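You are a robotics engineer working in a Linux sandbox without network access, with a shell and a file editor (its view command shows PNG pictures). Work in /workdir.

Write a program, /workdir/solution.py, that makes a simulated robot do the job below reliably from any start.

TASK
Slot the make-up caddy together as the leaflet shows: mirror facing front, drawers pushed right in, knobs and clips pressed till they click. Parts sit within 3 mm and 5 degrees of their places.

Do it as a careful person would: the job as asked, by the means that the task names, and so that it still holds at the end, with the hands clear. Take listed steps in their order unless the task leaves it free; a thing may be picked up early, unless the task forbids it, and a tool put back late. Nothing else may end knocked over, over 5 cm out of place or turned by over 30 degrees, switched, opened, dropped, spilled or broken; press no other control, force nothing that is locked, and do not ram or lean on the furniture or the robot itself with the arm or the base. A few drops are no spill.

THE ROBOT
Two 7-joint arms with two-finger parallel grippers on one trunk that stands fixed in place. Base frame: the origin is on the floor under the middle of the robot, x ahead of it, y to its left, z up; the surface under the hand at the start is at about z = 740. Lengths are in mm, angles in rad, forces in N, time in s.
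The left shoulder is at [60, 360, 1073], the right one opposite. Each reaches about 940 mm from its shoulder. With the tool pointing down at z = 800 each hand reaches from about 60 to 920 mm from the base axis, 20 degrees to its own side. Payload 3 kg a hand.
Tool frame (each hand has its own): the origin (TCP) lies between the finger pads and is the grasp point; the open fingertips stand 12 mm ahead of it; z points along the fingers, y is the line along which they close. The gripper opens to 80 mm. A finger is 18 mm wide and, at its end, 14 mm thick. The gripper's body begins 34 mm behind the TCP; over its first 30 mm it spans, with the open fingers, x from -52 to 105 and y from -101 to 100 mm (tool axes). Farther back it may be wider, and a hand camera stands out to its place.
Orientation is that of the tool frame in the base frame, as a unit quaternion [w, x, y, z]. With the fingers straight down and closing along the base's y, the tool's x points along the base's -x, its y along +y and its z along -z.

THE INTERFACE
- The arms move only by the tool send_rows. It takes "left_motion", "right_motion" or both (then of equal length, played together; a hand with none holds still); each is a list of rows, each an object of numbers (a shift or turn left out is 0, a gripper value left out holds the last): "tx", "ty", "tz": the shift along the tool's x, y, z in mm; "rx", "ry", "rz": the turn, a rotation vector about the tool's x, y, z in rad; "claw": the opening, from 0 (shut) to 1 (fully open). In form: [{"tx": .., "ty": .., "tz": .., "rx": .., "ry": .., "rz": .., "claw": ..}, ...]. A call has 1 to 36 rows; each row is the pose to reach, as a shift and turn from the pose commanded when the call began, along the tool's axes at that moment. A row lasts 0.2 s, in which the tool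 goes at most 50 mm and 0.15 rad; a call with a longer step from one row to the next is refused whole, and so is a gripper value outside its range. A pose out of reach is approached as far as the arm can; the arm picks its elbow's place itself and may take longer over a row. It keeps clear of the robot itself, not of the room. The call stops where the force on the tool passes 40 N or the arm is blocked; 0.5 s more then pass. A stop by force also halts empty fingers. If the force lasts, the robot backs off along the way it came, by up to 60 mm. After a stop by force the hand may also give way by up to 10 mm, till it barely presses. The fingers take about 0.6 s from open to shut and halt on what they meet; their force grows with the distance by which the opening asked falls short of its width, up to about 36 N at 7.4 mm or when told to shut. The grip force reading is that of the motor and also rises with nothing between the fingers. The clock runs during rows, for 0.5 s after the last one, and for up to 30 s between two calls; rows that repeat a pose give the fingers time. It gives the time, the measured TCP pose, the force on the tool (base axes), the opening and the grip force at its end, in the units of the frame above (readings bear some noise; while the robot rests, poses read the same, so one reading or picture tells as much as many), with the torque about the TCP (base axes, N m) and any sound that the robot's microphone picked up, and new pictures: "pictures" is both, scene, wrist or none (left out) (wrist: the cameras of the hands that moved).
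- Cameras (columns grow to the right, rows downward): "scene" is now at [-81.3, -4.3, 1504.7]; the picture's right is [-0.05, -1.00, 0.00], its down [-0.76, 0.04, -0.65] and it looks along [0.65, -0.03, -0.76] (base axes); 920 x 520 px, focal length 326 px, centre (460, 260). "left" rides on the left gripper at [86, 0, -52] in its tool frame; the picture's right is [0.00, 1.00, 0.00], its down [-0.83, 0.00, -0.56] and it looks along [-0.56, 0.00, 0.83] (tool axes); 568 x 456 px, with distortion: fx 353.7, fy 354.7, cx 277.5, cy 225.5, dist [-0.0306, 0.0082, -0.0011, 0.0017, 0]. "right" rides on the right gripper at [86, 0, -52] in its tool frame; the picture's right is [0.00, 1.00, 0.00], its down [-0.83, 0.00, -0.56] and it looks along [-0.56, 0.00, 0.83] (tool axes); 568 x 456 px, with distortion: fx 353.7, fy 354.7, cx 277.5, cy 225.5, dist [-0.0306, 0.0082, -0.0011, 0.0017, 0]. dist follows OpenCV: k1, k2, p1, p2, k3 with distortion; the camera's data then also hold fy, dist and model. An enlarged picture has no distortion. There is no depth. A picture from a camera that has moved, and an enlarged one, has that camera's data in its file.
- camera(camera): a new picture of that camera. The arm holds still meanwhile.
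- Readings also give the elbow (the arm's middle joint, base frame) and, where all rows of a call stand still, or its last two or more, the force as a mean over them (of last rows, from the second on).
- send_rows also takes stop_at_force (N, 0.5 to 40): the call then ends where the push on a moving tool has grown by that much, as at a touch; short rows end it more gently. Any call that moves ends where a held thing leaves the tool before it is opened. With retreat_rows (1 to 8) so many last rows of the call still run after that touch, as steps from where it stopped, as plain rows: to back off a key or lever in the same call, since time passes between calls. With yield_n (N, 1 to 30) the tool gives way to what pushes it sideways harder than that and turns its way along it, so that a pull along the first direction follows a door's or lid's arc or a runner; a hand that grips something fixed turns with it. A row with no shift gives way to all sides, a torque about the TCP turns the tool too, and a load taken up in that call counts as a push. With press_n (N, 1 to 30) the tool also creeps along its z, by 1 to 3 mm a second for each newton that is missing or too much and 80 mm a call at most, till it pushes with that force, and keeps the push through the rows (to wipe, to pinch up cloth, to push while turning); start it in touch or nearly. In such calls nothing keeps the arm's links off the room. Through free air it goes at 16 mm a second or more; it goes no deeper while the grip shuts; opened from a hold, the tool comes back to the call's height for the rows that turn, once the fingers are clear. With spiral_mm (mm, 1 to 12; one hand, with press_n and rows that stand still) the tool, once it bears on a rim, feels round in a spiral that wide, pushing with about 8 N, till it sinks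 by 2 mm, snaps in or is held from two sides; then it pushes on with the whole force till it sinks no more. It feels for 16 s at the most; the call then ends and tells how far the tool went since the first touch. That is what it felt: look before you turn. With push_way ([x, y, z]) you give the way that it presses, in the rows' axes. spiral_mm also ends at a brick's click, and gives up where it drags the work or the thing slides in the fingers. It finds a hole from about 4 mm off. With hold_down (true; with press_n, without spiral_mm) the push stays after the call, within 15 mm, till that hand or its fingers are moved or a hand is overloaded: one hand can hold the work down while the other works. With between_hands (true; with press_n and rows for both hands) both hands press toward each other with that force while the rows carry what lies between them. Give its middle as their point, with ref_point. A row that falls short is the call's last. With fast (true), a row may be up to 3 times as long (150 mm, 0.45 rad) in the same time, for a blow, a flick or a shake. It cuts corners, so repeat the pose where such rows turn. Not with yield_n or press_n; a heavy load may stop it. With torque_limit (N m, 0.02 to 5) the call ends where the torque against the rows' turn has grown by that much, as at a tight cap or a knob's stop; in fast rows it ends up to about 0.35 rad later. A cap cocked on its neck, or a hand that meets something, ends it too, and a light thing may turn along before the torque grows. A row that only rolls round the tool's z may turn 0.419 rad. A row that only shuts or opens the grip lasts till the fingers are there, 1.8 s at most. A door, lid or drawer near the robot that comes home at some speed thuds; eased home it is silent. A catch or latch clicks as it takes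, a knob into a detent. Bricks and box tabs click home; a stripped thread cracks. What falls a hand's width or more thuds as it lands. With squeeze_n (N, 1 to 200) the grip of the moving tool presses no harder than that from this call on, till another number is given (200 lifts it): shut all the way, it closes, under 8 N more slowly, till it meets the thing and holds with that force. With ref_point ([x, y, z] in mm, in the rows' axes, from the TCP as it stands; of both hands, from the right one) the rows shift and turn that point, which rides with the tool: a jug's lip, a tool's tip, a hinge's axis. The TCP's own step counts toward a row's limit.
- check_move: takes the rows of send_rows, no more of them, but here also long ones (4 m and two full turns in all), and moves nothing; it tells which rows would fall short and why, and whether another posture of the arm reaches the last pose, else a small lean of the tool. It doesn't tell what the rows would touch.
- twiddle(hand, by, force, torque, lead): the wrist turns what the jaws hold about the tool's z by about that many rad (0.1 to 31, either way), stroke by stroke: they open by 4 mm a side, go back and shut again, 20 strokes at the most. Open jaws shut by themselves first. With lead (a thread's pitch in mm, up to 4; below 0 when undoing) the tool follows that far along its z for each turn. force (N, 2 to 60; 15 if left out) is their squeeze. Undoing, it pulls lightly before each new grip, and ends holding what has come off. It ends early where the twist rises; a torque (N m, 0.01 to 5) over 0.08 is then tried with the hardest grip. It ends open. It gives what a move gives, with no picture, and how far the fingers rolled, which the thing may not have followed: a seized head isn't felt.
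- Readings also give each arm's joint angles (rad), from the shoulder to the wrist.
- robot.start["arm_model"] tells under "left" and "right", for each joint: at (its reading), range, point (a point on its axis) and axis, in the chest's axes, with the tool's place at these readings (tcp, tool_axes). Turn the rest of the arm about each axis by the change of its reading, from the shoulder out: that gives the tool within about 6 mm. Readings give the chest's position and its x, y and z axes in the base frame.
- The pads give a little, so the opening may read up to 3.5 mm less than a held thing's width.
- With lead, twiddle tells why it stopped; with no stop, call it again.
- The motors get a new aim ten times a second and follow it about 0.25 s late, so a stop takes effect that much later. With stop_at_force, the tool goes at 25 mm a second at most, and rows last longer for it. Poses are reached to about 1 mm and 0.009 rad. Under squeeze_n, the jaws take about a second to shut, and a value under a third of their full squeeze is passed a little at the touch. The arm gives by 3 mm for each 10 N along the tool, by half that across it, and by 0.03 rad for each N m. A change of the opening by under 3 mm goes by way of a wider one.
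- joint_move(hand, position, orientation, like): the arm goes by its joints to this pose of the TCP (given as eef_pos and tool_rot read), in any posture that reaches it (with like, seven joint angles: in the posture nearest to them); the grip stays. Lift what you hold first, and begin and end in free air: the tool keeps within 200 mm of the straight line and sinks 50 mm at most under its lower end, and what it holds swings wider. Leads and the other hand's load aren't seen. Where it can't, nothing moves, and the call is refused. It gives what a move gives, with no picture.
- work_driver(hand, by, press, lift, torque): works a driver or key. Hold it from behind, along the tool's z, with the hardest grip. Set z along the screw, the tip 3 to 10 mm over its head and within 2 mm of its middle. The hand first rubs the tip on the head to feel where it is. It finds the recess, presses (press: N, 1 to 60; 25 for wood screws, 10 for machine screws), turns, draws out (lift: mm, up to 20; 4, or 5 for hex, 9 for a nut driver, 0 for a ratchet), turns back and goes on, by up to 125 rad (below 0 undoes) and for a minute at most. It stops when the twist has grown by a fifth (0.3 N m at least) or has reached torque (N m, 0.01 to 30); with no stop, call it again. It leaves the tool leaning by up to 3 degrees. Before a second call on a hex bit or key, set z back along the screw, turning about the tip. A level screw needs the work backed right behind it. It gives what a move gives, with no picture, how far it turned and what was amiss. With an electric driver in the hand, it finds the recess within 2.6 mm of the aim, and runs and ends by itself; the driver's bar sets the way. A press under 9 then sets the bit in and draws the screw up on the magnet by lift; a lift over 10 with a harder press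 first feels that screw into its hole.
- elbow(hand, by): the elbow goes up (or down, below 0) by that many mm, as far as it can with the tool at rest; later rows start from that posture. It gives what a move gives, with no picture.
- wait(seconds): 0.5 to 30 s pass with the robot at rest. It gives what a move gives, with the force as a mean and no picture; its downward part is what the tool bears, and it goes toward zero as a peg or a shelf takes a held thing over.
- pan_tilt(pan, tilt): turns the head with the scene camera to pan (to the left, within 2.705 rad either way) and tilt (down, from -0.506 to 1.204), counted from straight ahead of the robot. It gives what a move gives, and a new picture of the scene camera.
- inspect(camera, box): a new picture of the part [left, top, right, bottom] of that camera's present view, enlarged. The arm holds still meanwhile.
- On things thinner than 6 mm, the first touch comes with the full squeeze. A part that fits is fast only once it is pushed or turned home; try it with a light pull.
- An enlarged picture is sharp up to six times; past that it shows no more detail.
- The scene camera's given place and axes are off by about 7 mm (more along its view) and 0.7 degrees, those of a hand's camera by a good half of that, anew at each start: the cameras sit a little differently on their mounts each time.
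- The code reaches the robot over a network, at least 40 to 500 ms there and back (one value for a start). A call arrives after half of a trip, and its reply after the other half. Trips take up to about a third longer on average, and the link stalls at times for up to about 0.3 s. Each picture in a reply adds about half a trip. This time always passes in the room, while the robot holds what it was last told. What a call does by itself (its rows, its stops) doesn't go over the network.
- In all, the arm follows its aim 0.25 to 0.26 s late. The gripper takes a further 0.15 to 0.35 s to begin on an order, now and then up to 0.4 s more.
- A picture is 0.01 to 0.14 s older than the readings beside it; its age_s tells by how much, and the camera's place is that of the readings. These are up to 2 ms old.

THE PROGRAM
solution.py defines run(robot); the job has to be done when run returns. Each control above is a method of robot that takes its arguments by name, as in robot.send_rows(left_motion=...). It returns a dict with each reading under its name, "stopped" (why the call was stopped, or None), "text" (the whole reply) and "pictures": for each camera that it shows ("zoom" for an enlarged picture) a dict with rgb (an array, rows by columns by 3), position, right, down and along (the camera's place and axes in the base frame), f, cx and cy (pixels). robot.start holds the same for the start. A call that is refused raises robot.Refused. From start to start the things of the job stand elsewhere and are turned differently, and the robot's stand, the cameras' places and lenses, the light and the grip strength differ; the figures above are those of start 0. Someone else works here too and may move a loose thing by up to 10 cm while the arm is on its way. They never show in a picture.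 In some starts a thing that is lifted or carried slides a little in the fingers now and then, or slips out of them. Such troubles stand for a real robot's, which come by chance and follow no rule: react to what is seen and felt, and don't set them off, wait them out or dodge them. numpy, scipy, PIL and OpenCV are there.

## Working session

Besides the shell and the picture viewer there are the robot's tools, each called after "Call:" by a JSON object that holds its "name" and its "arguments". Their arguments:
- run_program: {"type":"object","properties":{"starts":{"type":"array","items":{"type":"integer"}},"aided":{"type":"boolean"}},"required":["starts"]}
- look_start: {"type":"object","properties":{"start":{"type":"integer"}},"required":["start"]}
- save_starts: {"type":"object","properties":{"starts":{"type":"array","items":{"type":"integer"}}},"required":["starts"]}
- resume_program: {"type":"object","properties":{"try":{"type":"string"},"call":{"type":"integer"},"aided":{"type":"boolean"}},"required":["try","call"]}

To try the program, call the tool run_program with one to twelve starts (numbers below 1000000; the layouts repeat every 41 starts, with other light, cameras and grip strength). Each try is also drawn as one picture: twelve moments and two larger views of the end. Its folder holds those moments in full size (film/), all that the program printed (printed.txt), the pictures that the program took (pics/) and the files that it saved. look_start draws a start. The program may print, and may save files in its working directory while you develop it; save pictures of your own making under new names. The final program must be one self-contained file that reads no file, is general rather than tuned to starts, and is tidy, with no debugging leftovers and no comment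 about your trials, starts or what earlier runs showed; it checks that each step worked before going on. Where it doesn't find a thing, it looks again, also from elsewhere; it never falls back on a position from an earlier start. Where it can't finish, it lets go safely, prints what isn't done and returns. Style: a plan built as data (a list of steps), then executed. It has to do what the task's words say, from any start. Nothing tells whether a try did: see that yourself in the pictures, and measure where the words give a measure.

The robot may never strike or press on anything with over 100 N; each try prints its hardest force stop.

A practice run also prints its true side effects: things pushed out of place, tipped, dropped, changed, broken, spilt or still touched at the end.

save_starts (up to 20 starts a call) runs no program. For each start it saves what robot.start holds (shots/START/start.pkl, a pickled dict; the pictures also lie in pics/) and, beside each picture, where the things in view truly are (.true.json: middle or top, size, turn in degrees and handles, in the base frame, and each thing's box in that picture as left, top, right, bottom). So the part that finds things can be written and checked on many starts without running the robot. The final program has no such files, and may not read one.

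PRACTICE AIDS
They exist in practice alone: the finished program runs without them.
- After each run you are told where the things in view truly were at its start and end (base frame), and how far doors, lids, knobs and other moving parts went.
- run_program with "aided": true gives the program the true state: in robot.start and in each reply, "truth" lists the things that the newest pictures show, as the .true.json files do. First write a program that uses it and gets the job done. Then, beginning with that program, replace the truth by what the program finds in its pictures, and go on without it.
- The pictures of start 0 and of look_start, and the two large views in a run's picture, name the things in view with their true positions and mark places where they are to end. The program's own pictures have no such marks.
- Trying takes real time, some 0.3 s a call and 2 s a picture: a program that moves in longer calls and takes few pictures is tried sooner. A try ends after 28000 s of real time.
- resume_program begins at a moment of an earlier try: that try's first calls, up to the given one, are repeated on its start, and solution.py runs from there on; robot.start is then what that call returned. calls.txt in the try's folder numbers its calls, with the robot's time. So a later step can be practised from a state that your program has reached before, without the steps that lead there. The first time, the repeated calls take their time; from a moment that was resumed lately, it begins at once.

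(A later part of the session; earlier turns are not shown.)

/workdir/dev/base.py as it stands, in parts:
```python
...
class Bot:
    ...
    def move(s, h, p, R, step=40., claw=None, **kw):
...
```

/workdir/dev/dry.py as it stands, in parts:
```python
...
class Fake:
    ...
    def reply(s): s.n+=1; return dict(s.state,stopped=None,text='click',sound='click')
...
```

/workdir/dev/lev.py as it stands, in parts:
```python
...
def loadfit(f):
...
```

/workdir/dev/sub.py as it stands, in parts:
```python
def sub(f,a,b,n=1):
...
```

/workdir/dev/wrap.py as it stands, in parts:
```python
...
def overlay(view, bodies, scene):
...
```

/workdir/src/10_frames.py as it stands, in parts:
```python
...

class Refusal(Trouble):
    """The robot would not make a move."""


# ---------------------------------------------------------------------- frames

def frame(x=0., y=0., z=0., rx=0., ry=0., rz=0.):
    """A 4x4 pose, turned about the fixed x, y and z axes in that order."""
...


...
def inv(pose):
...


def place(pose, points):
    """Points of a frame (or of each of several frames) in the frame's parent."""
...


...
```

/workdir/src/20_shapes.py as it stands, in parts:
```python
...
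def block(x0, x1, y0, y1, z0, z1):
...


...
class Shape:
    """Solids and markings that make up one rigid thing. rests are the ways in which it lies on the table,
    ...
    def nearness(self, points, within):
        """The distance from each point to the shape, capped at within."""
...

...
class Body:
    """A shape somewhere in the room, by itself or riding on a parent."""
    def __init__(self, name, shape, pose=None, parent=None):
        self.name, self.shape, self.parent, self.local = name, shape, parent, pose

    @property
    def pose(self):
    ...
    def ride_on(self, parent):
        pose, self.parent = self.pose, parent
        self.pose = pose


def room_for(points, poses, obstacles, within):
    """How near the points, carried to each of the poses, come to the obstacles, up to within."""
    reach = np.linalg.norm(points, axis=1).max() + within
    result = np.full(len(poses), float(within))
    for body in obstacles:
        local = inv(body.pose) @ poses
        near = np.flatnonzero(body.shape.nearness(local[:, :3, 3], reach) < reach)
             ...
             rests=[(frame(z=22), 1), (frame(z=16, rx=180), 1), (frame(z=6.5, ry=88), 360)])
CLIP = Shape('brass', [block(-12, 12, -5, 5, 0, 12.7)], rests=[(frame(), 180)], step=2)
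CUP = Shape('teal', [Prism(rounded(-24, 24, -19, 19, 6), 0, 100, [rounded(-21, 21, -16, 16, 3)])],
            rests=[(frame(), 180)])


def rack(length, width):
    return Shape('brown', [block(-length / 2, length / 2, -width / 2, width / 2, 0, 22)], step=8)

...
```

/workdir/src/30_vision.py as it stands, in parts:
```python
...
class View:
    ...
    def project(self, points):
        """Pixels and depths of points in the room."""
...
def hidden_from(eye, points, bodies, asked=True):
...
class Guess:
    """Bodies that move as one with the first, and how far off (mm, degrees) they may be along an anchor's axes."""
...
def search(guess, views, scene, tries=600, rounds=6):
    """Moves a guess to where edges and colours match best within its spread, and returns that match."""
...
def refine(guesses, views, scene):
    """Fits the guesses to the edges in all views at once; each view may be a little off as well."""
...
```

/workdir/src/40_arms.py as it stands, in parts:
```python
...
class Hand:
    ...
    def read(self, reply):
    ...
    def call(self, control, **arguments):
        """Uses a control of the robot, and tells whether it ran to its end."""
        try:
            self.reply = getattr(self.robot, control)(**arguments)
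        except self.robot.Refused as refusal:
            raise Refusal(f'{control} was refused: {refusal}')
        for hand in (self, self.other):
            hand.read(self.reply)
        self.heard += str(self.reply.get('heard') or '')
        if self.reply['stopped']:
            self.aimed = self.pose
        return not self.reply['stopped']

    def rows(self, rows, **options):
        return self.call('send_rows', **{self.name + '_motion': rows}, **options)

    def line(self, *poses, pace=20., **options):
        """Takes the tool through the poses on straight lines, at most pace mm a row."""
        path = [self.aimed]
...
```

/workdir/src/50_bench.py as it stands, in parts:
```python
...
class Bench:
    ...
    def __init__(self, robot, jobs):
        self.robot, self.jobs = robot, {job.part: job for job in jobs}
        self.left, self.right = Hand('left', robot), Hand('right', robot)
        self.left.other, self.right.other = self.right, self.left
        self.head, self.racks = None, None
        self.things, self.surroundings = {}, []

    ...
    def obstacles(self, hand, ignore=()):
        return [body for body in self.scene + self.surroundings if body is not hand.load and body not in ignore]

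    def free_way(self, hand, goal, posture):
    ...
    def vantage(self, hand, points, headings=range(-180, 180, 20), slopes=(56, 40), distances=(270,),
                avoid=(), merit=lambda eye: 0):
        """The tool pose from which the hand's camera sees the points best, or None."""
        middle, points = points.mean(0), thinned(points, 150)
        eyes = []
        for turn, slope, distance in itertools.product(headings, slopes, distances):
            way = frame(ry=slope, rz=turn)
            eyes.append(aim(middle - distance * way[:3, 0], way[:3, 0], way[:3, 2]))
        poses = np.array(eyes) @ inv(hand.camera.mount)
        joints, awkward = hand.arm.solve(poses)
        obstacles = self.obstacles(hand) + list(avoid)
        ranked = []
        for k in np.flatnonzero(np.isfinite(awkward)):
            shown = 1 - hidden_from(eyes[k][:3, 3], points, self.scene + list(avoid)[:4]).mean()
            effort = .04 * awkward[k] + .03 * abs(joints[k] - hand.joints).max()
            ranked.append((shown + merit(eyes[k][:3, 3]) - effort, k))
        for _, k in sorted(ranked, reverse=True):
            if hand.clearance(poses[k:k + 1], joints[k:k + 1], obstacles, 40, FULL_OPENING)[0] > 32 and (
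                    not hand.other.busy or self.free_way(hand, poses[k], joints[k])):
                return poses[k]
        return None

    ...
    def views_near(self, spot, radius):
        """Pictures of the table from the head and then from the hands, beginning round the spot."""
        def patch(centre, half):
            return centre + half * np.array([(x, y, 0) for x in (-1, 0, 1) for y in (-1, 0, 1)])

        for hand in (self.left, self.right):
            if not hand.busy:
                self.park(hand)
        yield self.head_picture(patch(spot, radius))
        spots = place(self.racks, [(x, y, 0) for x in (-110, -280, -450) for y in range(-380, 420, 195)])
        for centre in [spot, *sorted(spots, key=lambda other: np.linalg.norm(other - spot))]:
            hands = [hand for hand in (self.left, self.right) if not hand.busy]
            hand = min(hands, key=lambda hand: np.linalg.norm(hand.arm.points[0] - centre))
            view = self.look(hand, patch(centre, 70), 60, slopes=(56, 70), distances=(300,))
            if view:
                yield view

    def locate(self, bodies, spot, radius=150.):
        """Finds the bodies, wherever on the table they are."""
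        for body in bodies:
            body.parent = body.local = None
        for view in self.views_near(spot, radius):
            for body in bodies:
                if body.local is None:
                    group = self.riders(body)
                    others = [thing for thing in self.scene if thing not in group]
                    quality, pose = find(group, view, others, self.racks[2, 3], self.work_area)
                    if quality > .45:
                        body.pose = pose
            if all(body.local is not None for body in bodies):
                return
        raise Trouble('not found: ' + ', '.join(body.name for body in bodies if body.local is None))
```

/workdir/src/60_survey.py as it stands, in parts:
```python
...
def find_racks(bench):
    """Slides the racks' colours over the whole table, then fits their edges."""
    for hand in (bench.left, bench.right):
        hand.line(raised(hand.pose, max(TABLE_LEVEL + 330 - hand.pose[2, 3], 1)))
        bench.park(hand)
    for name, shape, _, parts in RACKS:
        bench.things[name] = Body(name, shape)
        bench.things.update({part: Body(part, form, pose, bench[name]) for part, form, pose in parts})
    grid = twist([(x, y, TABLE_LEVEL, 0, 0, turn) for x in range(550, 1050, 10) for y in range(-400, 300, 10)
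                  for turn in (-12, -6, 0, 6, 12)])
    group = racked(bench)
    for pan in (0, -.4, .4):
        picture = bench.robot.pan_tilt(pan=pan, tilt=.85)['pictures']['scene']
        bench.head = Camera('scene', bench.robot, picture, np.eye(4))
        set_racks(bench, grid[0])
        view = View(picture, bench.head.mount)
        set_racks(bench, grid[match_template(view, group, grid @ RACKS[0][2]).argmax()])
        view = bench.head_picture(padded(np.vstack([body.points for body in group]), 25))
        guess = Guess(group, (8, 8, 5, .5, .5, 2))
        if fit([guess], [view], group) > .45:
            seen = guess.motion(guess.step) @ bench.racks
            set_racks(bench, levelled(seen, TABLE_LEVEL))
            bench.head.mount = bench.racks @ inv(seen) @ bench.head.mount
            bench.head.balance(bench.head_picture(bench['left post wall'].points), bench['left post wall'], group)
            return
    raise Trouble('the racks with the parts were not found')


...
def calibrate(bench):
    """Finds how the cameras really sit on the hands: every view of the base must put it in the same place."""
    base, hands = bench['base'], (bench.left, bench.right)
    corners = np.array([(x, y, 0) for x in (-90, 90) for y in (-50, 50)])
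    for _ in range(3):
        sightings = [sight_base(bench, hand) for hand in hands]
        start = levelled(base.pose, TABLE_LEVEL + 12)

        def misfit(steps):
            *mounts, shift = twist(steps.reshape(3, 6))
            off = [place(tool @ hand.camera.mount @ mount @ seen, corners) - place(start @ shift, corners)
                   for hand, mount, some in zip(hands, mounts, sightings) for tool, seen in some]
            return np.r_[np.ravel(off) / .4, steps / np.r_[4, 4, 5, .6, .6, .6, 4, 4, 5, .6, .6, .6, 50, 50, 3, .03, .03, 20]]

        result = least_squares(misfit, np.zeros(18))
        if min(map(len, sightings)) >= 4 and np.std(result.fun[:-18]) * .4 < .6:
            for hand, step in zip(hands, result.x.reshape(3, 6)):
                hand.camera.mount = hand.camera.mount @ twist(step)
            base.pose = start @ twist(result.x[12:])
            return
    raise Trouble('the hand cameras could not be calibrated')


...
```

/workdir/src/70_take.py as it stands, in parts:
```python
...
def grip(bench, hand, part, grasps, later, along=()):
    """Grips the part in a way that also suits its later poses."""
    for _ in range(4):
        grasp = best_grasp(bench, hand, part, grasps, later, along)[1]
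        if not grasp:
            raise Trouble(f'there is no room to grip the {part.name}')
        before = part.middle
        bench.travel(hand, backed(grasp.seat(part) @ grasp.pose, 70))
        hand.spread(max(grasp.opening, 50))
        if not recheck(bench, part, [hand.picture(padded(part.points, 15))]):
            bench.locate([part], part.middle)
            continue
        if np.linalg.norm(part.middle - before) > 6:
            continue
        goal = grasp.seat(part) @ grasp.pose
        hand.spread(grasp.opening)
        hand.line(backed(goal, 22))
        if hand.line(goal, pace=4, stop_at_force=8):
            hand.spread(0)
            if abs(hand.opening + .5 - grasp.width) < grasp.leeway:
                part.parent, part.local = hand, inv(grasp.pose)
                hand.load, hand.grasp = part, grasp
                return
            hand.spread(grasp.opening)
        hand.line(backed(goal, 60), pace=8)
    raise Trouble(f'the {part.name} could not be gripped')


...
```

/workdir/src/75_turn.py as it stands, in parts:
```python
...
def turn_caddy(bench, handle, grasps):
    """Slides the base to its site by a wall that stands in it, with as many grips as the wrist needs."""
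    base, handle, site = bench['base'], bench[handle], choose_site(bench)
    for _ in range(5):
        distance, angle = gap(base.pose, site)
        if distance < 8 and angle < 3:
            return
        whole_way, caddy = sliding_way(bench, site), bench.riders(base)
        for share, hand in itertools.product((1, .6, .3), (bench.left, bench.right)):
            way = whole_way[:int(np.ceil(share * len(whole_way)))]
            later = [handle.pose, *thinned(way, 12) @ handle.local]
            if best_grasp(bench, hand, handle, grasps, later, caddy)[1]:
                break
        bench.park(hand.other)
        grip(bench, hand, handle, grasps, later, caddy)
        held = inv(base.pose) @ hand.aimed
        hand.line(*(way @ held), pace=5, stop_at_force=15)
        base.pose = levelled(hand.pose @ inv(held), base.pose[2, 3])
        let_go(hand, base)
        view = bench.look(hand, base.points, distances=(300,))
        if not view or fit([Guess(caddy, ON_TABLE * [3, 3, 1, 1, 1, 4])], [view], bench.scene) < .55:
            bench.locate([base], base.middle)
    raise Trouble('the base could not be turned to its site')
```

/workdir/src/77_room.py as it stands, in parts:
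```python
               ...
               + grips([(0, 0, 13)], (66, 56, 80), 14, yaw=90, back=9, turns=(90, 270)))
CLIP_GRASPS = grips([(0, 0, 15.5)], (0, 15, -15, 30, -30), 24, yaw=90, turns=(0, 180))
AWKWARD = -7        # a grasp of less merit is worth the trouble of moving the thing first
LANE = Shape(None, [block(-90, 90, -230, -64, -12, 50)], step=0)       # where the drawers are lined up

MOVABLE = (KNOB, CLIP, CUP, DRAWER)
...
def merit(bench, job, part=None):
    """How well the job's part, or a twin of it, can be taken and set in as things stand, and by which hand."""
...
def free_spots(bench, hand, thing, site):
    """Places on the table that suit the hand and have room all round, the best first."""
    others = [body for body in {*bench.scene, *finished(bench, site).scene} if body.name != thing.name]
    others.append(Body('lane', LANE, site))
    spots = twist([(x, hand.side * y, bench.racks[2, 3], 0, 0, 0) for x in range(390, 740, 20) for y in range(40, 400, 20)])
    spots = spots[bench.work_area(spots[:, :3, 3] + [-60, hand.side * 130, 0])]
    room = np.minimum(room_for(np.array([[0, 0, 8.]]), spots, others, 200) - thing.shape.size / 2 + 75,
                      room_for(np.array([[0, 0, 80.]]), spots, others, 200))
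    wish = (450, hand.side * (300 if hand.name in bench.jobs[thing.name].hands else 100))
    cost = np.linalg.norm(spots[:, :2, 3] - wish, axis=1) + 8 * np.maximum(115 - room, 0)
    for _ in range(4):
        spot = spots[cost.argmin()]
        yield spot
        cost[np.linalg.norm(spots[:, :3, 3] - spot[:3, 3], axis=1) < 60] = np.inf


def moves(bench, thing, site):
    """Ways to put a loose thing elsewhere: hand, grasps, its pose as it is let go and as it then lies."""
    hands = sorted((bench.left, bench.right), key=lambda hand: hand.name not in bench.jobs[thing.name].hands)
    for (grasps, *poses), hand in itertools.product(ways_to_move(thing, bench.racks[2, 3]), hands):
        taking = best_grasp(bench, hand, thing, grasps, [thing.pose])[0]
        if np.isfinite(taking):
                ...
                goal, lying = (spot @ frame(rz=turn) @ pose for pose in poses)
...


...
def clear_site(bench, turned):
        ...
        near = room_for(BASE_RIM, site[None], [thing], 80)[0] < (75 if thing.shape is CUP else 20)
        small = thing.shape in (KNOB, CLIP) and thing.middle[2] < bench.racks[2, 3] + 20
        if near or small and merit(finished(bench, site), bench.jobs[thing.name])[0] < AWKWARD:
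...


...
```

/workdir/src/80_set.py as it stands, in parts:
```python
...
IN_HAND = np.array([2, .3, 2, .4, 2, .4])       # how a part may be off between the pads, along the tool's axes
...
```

View /workdir/pics/leafm.png

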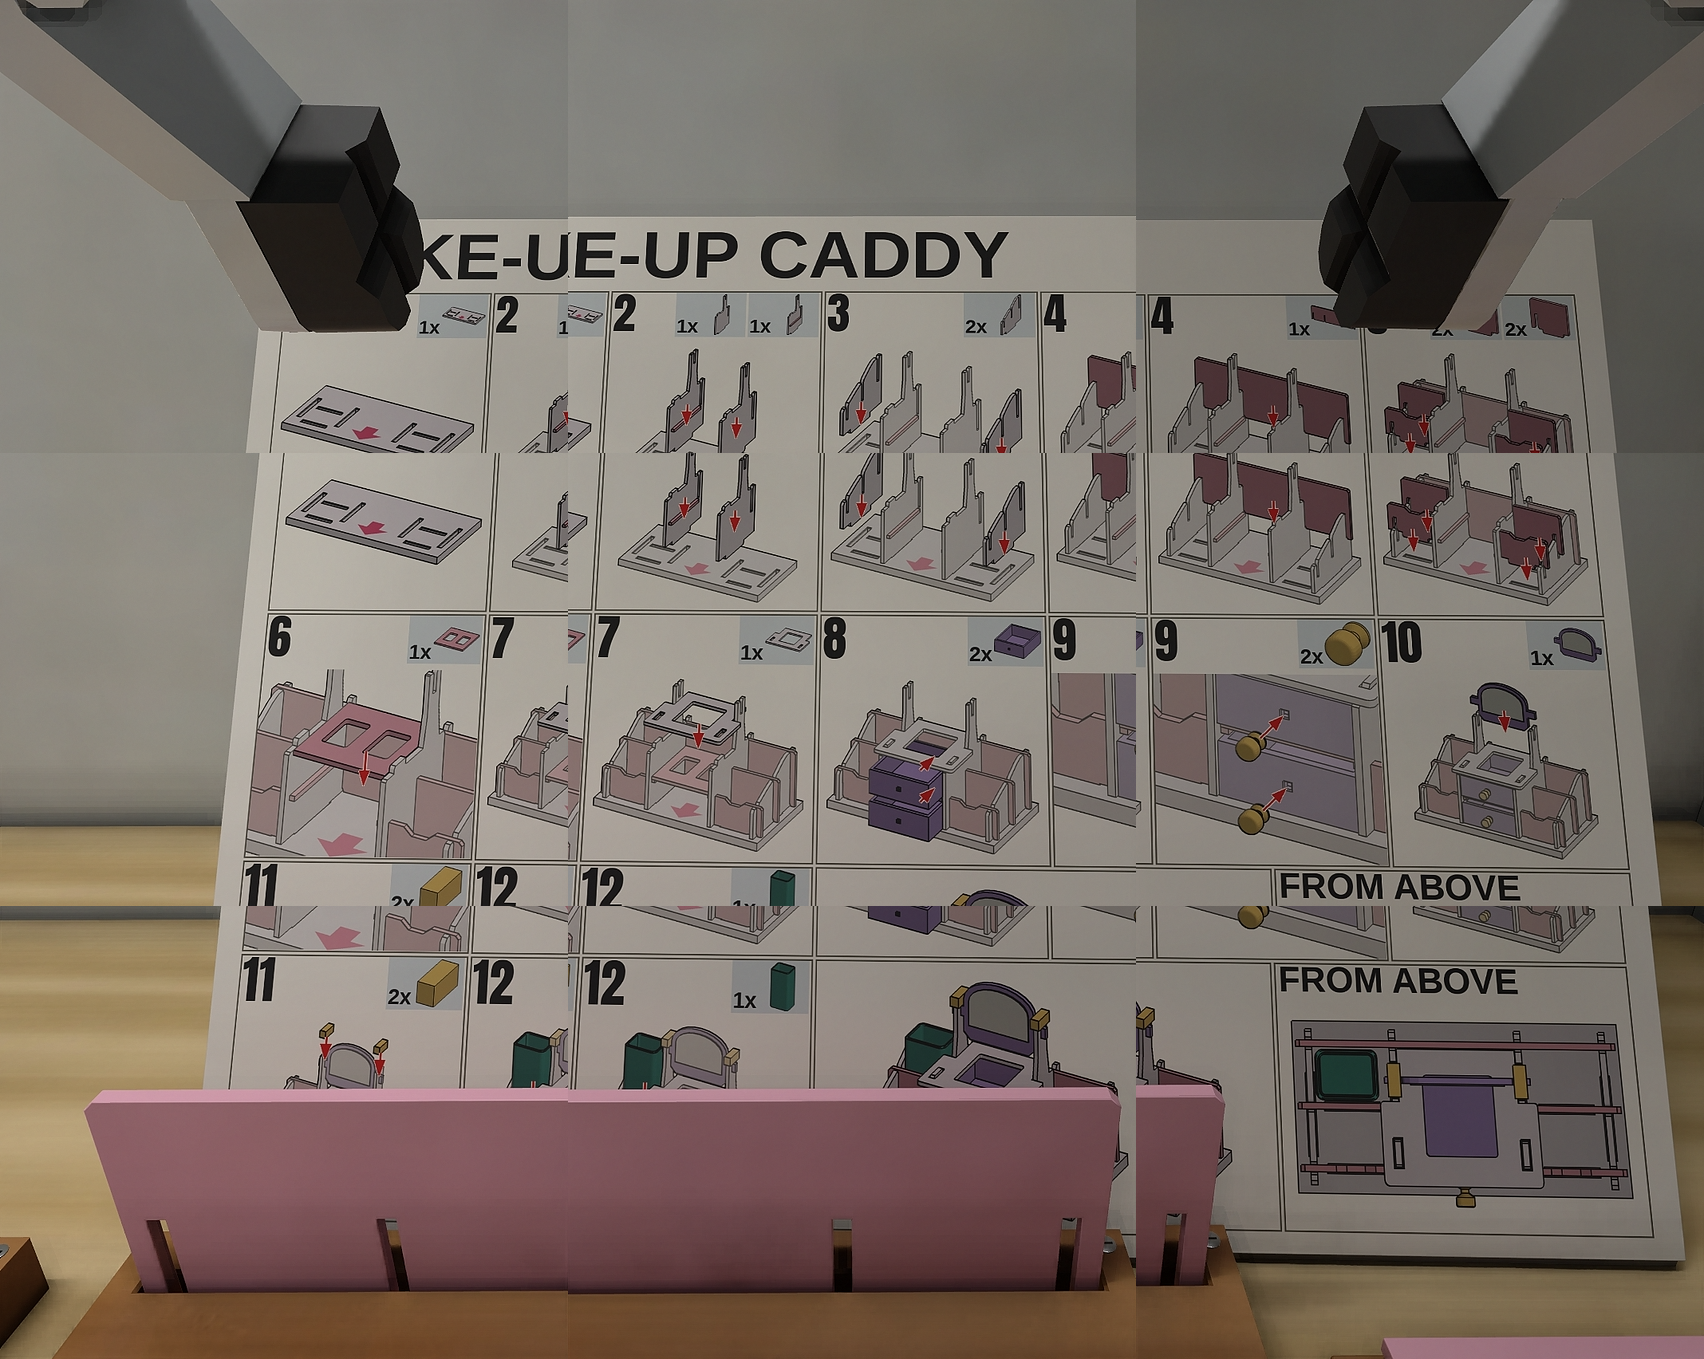

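View /workdir/runs/021_start0/film.png

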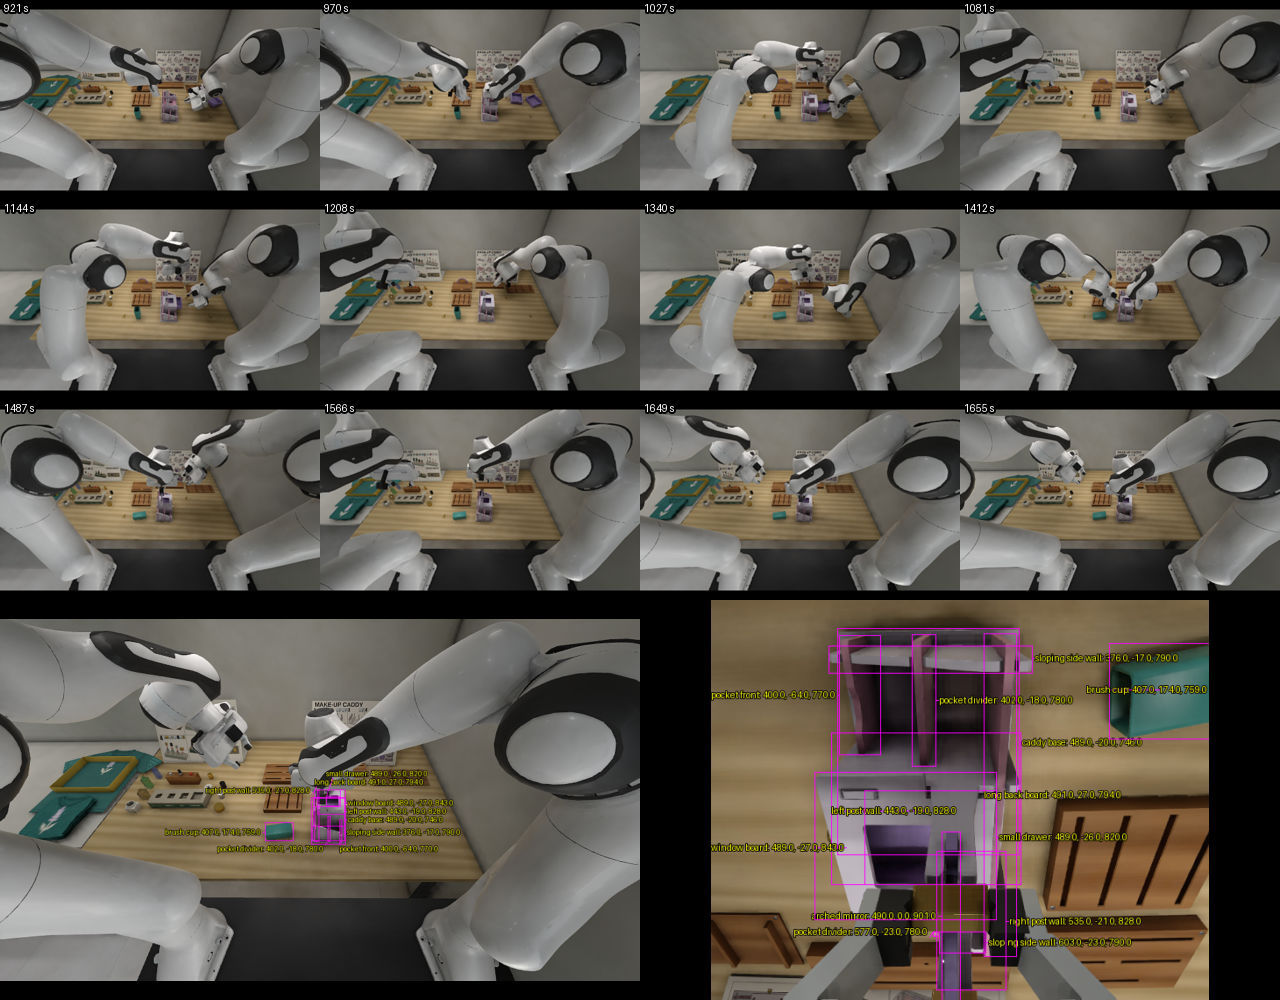

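```bash
cd /workdir && cp -r src src_bak_2000 && cat > /tmp/e1.py <<'EOF'
exec(open('dev/sub.py').read())
# frames
sub('src/10_frames.py','''class Refusal(Trouble):
    """The robot would not make a move."""
''','''class Refusal(Trouble):
    """The robot would not make a move."""


class Dropped(Trouble):
    """A part has slipped out of the fingers."""
''')
# shapes
sub('src/20_shapes.py',"block(-12, 12, -5, 5, 0, 12.7)","block(-12.5, 12.5, -5, 5, 0, 12.5)")
sub('src/20_shapes.py','''            rests=[(frame(), 180)])


def rack''','''            rests=[(frame(), 180)])
CUP_BERTH = Shape(None, [block(-36, 36, -31, 31, 0, 112)], step=0)      # the cup tips easily


def rack''')
sub('src/20_shapes.py','''        self.name, self.shape, self.parent, self.local = name, shape, parent, pose
''','''        self.name, self.shape, self.parent, self.local = name, shape, parent, pose
        self.last_seen = None
''')
sub('src/20_shapes.py','''        self.pose = pose


def room_for''','''        self.pose = pose

    def lose(self):
        if self.known:
            self.last_seen = self.pose
        self.parent = self.local = None


def room_for''')
# arms
sub('src/40_arms.py','''        for hand in (self, self.other):
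            hand.read(self.reply)
        self.heard += str(self.reply.get('heard') or '')
        if self.reply['stopped']:
            self.aimed = self.pose
        return not self.reply['stopped']
''','''        for hand in (self, self.other):
            hand.read(self.reply)
            hand.heard += str(self.reply.get('heard') or '')
        if self.reply['stopped']:
            self.aimed = self.pose
        for hand in (self, self.other):
            if hand.load and hand.opening < 1.2:
                part, hand.load, self.aimed = hand.load, None, self.pose
                part.lose()
                raise Dropped(f'the {part.name} slipped out of the fingers')
        return not self.reply['stopped']
''')
# bench
sub('src/50_bench.py','''        return [body for body in self.scene + self.surroundings if body is not hand.load and body not in ignore]
''','''        return [Body(body.name, CUP_BERTH, body.pose) if body.shape is CUP and not body.parent else body
                for body in self.scene + self.surroundings if body is not hand.load and body not in ignore]
''')
sub('src/50_bench.py','''        self.left.other, self.right.other = self.right, self.left
''','''        self.hands = self.right.other, self.left.other = self.left, self.right
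''')
sub('src/50_bench.py','''                avoid=(), merit=lambda eye: 0):''','''                avoid=(), screens=(), merit=lambda eye: 0):''')
sub('src/50_bench.py','''            shown = 1 - hidden_from(eyes[k][:3, 3], points, self.scene + list(avoid)[:4]).mean()
            effort = .04 * awkward[k] + .03 * abs(joints[k] - hand.joints).max()
            ranked.append((shown + merit(eyes[k][:3, 3]) - effort, k))
''','''            shown = 1 - hidden_from(eyes[k][:3, 3], points, screens).mean()
            effort = .04 * awkward[k] + .03 * abs(joints[k] - hand.joints).max()
            ranked.append((shown * (1 + merit(eyes[k][:3, 3])) - effort, k))
''')
sub('src/50_bench.py','''        obstacles = self.obstacles(hand) + list(avoid)
        ranked = []
''','''        obstacles = self.obstacles(hand) + list(avoid)
        screens = [body for body in self.scene if body.parent not in self.hands] + list(screens)
        ranked = []
''')
sub('src/50_bench.py','''            body.parent = body.local = None
''','''            body.lose()
''')
sub('src/50_bench.py','for hand in (self.left, self.right)','for hand in self.hands',0)
sub('src/60_survey.py','for hand in (bench.left, bench.right):','for hand in bench.hands:',0)
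sub('src/60_survey.py',"bench['base'], (bench.left, bench.right)","bench['base'], bench.hands",0)
sub('src/75_turn.py',"(1, .6, .3), (bench.left, bench.right))","(1, .6, .3), bench.hands)",0)
sub('src/77_room.py',"sorted((bench.left, bench.right), key","sorted(bench.hands, key",0)
# take
sub('src/70_take.py','''                hand.load, hand.grasp = part, grasp
''','''                hand.load, hand.grasp, hand.heard = part, grasp, ''
''')
# room
sub('src/77_room.py','''(0, 15, -15, 30, -30), 24, yaw=90''','''(0, 15, -15, 30, -30), 25, yaw=90''')
sub('src/77_room.py','''LANE = Shape(None, [block(-90, 90, -230, -64, -12, 50)], step=0)       # where the drawers are lined up
''','''FRONT_LANE = Shape(None, [block(-90, 90, -230, -64, -12, 50)], step=0)      # where the drawers are lined up
REAR_LANE = Shape(None, [block(-100, 100, 64, 250, 50, 100)], step=0)       # where a hand backs the caddy
''')
sub('src/77_room.py','''    others.append(Body('lane', LANE, site))
''','''    others += [Body('lane', lane, site) for lane in (FRONT_LANE, REAR_LANE)[:1 + (thing.shape is CUP)]]
''')
sub('src/77_room.py','[-60, hand.side * 130, 0]','[-60, hand.side * (60 if hand.side > 0 else 130), 0]')
sub('src/77_room.py','''    wish = (450, hand.side * (300 if hand.name in bench.jobs[thing.name].hands else 100))''','''    wish = (450, hand.side * (300 if hand.name in bench.jobs[thing.name].hands else 100))''')
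sub('src/77_room.py','''        small = thing.shape''','''        near |= turned and REAR_LANE.nearness(place(inv(site), thing.points), 20).min() < 20
        small = thing.shape''')
EOF
python /tmp/e1.py && grep -n "heard\|snap" runs/021_start0/log.txt | head; sed -n '/== step 18 /,/== step 19 /p' runs/021_start0/log.txt | cut -c1-220 | tail -50
```

```text
179:#594 1270.7 r send_ n13 [14.  -0.2 19.4]  {'stop_at_force': 20} -> [ 487.6 -107.3  775.2] F [ -0.5 -13.6  -0.5] T [-0.01  0.05  0.02] w 12.7  heard=snap
253:#655 1416.3 r send_ n14 [-23.8   0.1   3.8]  {'stop_at_force': 20} -> [486.5 -90.3 828.3] F [  0.5 -19.   -1.7] T [-0.25 -0.03 -0.06] w 12.1  heard=snap
329:#719 1548.9 r send_ n13 [ 0.2 -0.4 22.3]  {'stop_at_force': 20} -> [540.7  -0.9 918.8] F [ 0.9 -3.2 11.6] T [-0.04 -0.04  0.03] w 24.7  heard=snap
#623 1341.4 r send_ n3 [-18.9  -0.   16.4]   -> [ 450.3 -361.4  773.1] F [-0.4 -0.3  0.3] T [-0.02  0.   -0.02] w 10.8  
#624 1343.9 r send_ n9 [-11.3  -0.    9.8]  {'stop_at_force': 4} -> [ 450.5 -360.9  757.5] F [0.6 0.2 0.1] T [ 0.01  0.01 -0.02] w 10.8  
#625 1345.1 r send_ n1 [0 0 0] 0.3  -> [ 450.5 -360.9  757.5] F [-1.3 -0.2  0. ] T [-0.04 -0.01  0.03] w 23.5  
#626 1347.3 r send_ n7 [  0.  -0. -25.]   -> [ 449.7 -342.   773.9] F [ 0.2  0.6 -0.1] T [ 0.01 -0.02  0.02] w 23.5  
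#627 1348.9 r send_ n4 [ -0.  -0. -45.]   -> [ 448.3 -307.7  804.2] F [ 0.2 -1.  -0.5] T [0.01 0.   0.01] w 23.5  
#628 1353.0 l joint n1 [0 0 0]   -> [ 340.3  390.4 1139.9] F [-0.3 -0.2  0.3] T [ 0.01 -0.01 -0.03] w 80.3  
#629 1356.0 r joint n1 [0 0 0]   -> [ 339.9 -390.  1140.3] F [-0.3  0.7 -0.3] T [0.01 0.   0.02] w 23.5  
  f032 2.1s find upper knob q 0.62 [ 449.75 -362.49  746.34   68.42   67.68  -70.6 ]
  grasp 0.7s -3.7 right upper knob [ 0.    8.86 14.56] z [-0.   -0.98 -0.17] x [ 0.   -0.17  0.98] turn 90 lean 0
  grasp 0.7s -3.7 right upper knob [ 0.    8.86 14.56] z [-0.   -0.98 -0.17] x [ 0.   -0.17  0.98] turn 90 lean 0
#631 1363.7 r joint n1 [0 0 0]   -> [ 450.  -387.2  825.3] F [0.  0.1 0.3] T [ 0.02  0.   -0.03] w 23.5  
#632 1365.1 r send_ n1 [0 0 0] 0.625  -> [ 449.8 -387.2  825.4] F [-0.3  0.9 -0.4] T [ 0.    0.   -0.02] w 49.8  
  f033 0.2s | upper knob [ 0.78  0.84 -0.1  -0.49  0.15  0.1 ] sup 0.81 n 85
#634 1367.2 r send_ n1 [0 0 0] 0.325  -> [ 449.8 -387.2  825.4] F [-0.3 -0.6 -0.2] T [ 0.02 -0.04  0.01] w 25.5  
#635 1368.8 r send_ n4 [-1.1 -0.9 48.2]   -> [ 449.6 -378.6  777.2] F [-0.3 -0.5  0.4] T [ 0.03 -0.01  0.02] w 25.5  
#636 1371.0 r send_ n7 [-0.  0. 22.]  {'stop_at_force': 8} -> [ 450.3 -376.5  755.4] F [ 0.  -0.3 -0.4] T [-0.02  0.06  0.  ] w 25.5  
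#637 1372.2 r send_ n1 [0 0 0] 0.0  -> [ 450.2 -376.5  755.6] F [-0.4  0.   0.1] T [ 0.   -0.01  0.  ] w 12.1  
#638 1374.7 r send_ n9 [ -3.8   0.1 -27.7]  {'stop_at_force': 12} -> [ 449.8 -375.6  783.8] F [ 0.8  0.1 -1. ] T [ 0.02  0.01 -0.01] w 12.1  
#639 1376.6 r joint n1 [0 0 0]   -> [ 485.8 -135.6  828.4] F [ 0.1 -1.  -1.2] T [-0.01  0.    0.  ] w 12.1  
#640 1381.1 l joint n1 [0 0 0]   -> [ 651.5  -90.7 1065.5] F [ 0.1 -0.3 -0.5] T [ 0.   -0.02  0.01] w 80.3  
  f034 2.5s | upper knob [ 0.85  0.21 -0.2  -0.07 -1.05 -0.13] sup 0.80 n 102 | base [-0.08 -0.29 -0.01  0.11  0.09 -0.1 ] sup 0.85 n 2621
  sight: mates off [-0.95 -1.08  0.58] in hand [ 0.76  0.25 -0.19 -0.08 -1.1  -0.16]
#643 1387.4 r send_ n8 [-25.    0.8   4.1]  {'stop_at_force': 6} -> [ 485.5 -110.   828.8] F [ 0.2 -0.5 -0.1] T [-0.03 -0.03  0.  ] w 12.1  
  f035 6.3s | upper knob [ 4.31  0.01 -0.44  0.02  1.1   0.13] sup 0.65 n 66 | base [-0.15 -0.01  0.2   0.03 -0.    0.13] sup 0.84 n 2677
  sight: mates off [-1.17 -2.08  0.96] in hand [ 5.01  0.24 -0.69 -0.05  0.06  0.01]
  grasp 0.2s -1.0 left back board [ 0.   12.46 75.86] z [-0.   -0.77 -0.64] x [ 0.    0.64 -0.77] turn 0 lean 0
#646 1400.1 l joint n1 [0 0 0]   -> [490.5  76.5 945.2] F [-0.4  0.   0.5] T [ 0.02 -0.01  0.01] w 80.3  
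#647 1402.1 l send_ n6 [70.5 -0.  58.6]   -> [490.4  77.3 852. ] F [-0.3  0.4  0.2] T [ 0.03 -0.01 -0.05] w 80.3  
#648 1404.0 l send_ n1 [0 0 0] 0.0  -> [490.5  77.3 852.2] F [ 0.9 -0.2  0.3] T [ 0.01 -0.01 -0.03] w 0.1  
#649 1405.8 l send_ n5 [ 0.  0. 40.]   -> [490.1  44.7 827.9] F [-0.2  0.4 -1.3] T [-0.01  0.   -0.02] w 0.1  
#650 1408.1 l send_ n8 [-7.7 -0.   9.2]  {'stop_at_force': 3} -> [489.4  34.4 828.1] F [ 0.2 -0.2  0.4] T [-0.05  0.   -0.01] w 0.1 STOP stopped in row 8 (left hand): force stopped in row 8 (left hand)=the force on the t
#651 1409.2 r send_ n2 [-3.4  0.3 -0.3]   -> [ 485.8 -107.6  829.7] F [0.  0.  0.6] T [ 0.   -0.03 -0.02] w 12.1  
#652 1410.4 r send_ n2 [-0.2  0.2  0.3]   -> [ 485.6 -106.7  829.7] F [-0.1  0.1 -0.2] T [-0.01 -0.01 -0.01] w 12.1  
#653 1411.6 r send_ n2 [0.3 0.1 0.2]   -> [ 484.6 -106.9  828.8] F [0.3 0.4 0.6] T [-0.03 -0.01  0.05] w 12.1  
#654 1412.7 r send_ n2 [ 0.1 -0.4 -0.2]   -> [ 485.5 -107.4  828.5] F [-0.3  0.2  0. ] T [0. 0. 0.] w 12.1  
#655 1416.3 r send_ n14 [-23.8   0.1   3.8]  {'stop_at_force': 20} -> [486.5 -90.3 828.3] F [  0.5 -19.   -1.7] T [-0.25 -0.03 -0.06] w 12.1  heard=snap
#656 1418.0 r send_ n5 [ 7.2 -0.7 -0.3]   -> [486.5 -93.5 828.3] F [  0.  -10.1  -0.1] T [-0.16 -0.02 -0.01] w 12.0  
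#657 1420.0 l send_ n6 [ 10.5   1.5 -12.8]   -> [490.7  51.2 828.5] F [ 0.1  0.3 -0.4] T [-0.02  0.   -0.03] w 0.1  
#658 1421.8 l send_ n5 [  0.   0. -60.]   -> [491.7  97.5 866.2] F [-1.1 -0.3  0.4] T [ 0.    0.05 -0.05] w 0.1  
#659 1422.9 r send_ n1 [0 0 0] 0.325  -> [486.2 -90.4 829.1] F [0.3 0.4 0.3] T [ 0.   -0.03  0.03] w 26.3  
#660 1424.8 r send_ n6 [ -0.   0. -25.]   -> [486.5 -93.9 853.1] F [ 0.6  0.3 -0.5] T [0.01 0.02 0.  ] w 26.3  
#661 1426.3 r send_ n4 [ -0.   0. -45.]   -> [ 486.3 -101.9  898.2] F [ 0.1 -0.1  0.9] T [ 0.03  0.01 -0.03] w 26.3  
#662 1427.9 r send_ n1 [0 0 0] 1.0  -> [ 486.5 -101.8  898.3] F [-0.8  0.4 -0.3] T [ 0.02  0.   -0.03] w 79.8  
#663 1430.3 l send_ n5 [-59.7  -0.4 -50.6]   -> [492.   99.2 944.5] F [0.2 0.4 0. ] T [-0.03 -0.03 -0.05] w 0.1  
#664 1433.8 l joint n1 [0 0 0]   -> [ 650.6  -83.3 1066.4] F [ 0.8  0.  -0.2] T [ 0.01  0.03 -0.01] w 0.1  
#665 1435.5 l send_ n1 [0 0 0] 1.0  -> [ 650.7  -83.3 1066.7] F [ 0.5 -0.3 -0.1] T [-0.02  0.   -0.01] w 80.0  
  f036 3.0s | base [ 1.13  5.77 -0.1  -0.   -0.09 -0.49] sup 0.86 n 3470
  f037 1.3s | upper knob [ 0.14 -0.36 -0.81 -0.7   0.05  0.28] sup 0.79 n 94 | base [ 0.04  0.11 -0.01  0.   -0.01 -0.01] sup 0.87 n 3368
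  PLACED upper knob [-0.69  0.1  -0.24 -1.4   0.02  0.07] [0.7  1.41]
== step 19 mirror calls 667 clock 1436 real 868
```

```bash
cd /workdir && ls runs/021_start0/f03[4-5]* runs/021_start0/f04*.jpg; python - <<'EOF'
import cv2,numpy as np
a=cv2.imread('runs/021_start0/f035.jpg'); print(a.shape)
EOF
```

```text
runs/021_start0/f034.jpg
runs/021_start0/f034.pkl
runs/021_start0/f035.jpg
runs/021_start0/f035.pkl
runs/021_start0/f040.jpg
runs/021_start0/f041.jpg
runs/021_start0/f042.jpg
runs/021_start0/f043.jpg
runs/021_start0/f044.jpg
runs/021_start0/f045.jpg
runs/021_start0/f046.jpg
runs/021_start0/f047.jpg
runs/021_start0/f048.jpg
runs/021_start0/f049.jpg
(684, 1714, 3)
```

View /workdir/runs/021_start0/f035.jpg

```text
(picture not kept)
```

```bash
cd /workdir && cat > dev/t12.py <<'EOF'
exec(open('/workdir/dev/lev.py').read().split("if __name__")[0])
ims=[]
for f in sys.argv[1:]:
    views,sc,d=loadfit(f)
    (bs,spread,anchor),(bs2,sp2,an2)=d['guesses']
    part=sc[bs[0][0]]; P0=part.pose; scene=list(sc.values())
    print(f,spread)
    for name,s,srch in (('refine',IN_HAND,0),('narrow',IN_HAND,1),('wide',IN_HAND*[3,1,3,1,3,1],1)):
        part.pose=P0; g=Guess([part],s,anchor)
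        m=search(g,views,scene) if srch else 0
        refine([g],views,scene); print(name,g.step,round(m,2),round(g.support,2),g.seen)
        row=[]
        for v in views:
            im=overlay(v,[part],scene,scale=4,flip=False); c=(v.project(part.middle)[0]*4).astype(int)
            im=cv2.copyMakeBorder(im,200,200,200,200,0); row.append(im[c[1]:c[1]+400,c[0]:c[0]+400][::-1,::-1])
        ims.append(np.vstack(row))
cv2.imwrite('pics/m1.png',np.hstack(ims)[:,:2400])
EOF
grep -n "f03[0-9]\|f02[4-9]" runs/021_start0/log.txt | cut -c1-150; python dev/t12.py runs/021_start0/f034.pkl runs/021_start0/f035.pkl
```

```text
166:  f024 2.3s | lower knob [-0.66 -0.07  0.66  0.06  3.55 -0.04] sup 0.82 n 141 | base [-0.    0.04  0.04 -0.02  0.07  0.11] sup 0.86 n 1646
191:  f025 4.0s | base [ 1.05  8.68 -0.19 -0.01 -0.04 -0.09] sup 0.84 n 1918
192:  f026 1.5s | lower knob [-0.33  3.57  3.52 -1.16 -0.    0.01] sup 0.67 n 49 | base [ 0.03  0.11 -0.04  0.   -0.01 -0.03] sup 0.84 n 1881
194:  f027 3.3s | base [ 0.04  0.07 -0.1  -0.01 -0.05  0.01] sup 0.83 n 1910
195:  f028 1.0s | lower knob [ 0.11 -0.19  0.44 -0.44 -0.05 -0.64] sup 0.64 n 50 | base [ 0.03  0.02 -0.01 -0.   -0.01  0.  ] sup 0.83 n 1859
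197:  f029 2.3s | base [ 0.   -0.02 -0.05 -0.01 -0.02 -0.  ] sup 0.83 n 1906
198:  f030 0.8s | lower knob [-0.25 -0.31  0.86  0.21  0.02  0.59] sup 0.56 n 50 | base [ 0.01  0.   -0.01 -0.   -0.    0.  ] sup 0.84 n 1858
209:  f031 0.2s | upper knob [-0.89  0.28 -0.65 -0.13  3.21  0.01] sup 0.93 n 106
225:  f032 2.1s find upper knob q 0.62 [ 449.75 -362.49  746.34   68.42   67.68  -70.6 ]
230:  f033 0.2s | upper knob [ 0.78  0.84 -0.1  -0.49  0.15  0.1 ] sup 0.81 n 85
238:  f034 2.5s | upper knob [ 0.85  0.21 -0.2  -0.07 -1.05 -0.13] sup 0.80 n 102 | base [-0.08 -0.29 -0.01  0.11  0.09 -0.1 ] sup 0.85 n 2621
241:  f035 6.3s | upper knob [ 4.31  0.01 -0.44  0.02  1.1   0.13] sup 0.65 n 66 | base [-0.15 -0.01  0.2   0.03 -0.    0.13] sup 0.84 n 2677
264:  f036 3.0s | base [ 1.13  5.77 -0.1  -0.   -0.09 -0.49] sup 0.86 n 3470
265:  f037 1.3s | upper knob [ 0.14 -0.36 -0.81 -0.7   0.05  0.28] sup 0.79 n 94 | base [ 0.04  0.11 -0.01  0.   -0.01 -0.01] sup 0.87 n 3368
272:  f038 0.4s | pocket rack [ 0.25 -0.19  0.39 -0.05  0.05  0.1 ] sup 0.79 n 231
273:  f039 0.1s | mirror [-0.08  0.74  0.18  0.11 -0.05 -0.07] sup 0.97 n 87
runs/021_start0/f034.pkl [2.  0.3 2.  0.4 2.  0.4]
refine [ 0.79  0.08 -0.79 -0.03 -0.75 -0.11] 0 0.79 101
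narrow [ 0.85  0.08 -0.8  -0.03 -0.89 -0.12] 0.73 0.81 101
wide [ 0.89  0.07 -0.84 -0.03 -0.9  -0.11] 0.73 0.79 101
runs/021_start0/f035.pkl [2.  0.3 2.  0.4 2.  0.4]
refine [-0.36 -0.14 -0.12  0.01 -0.73 -0.13] 0 0.82 74
narrow [ 3.61  0.05 -0.01 -0.01  0.5  -0.  ] 0.65 0.69 67
wide [ 2.23 -0.13 -1.8   0.03 -0.39 -0.05] 0.7 0.75 69
```

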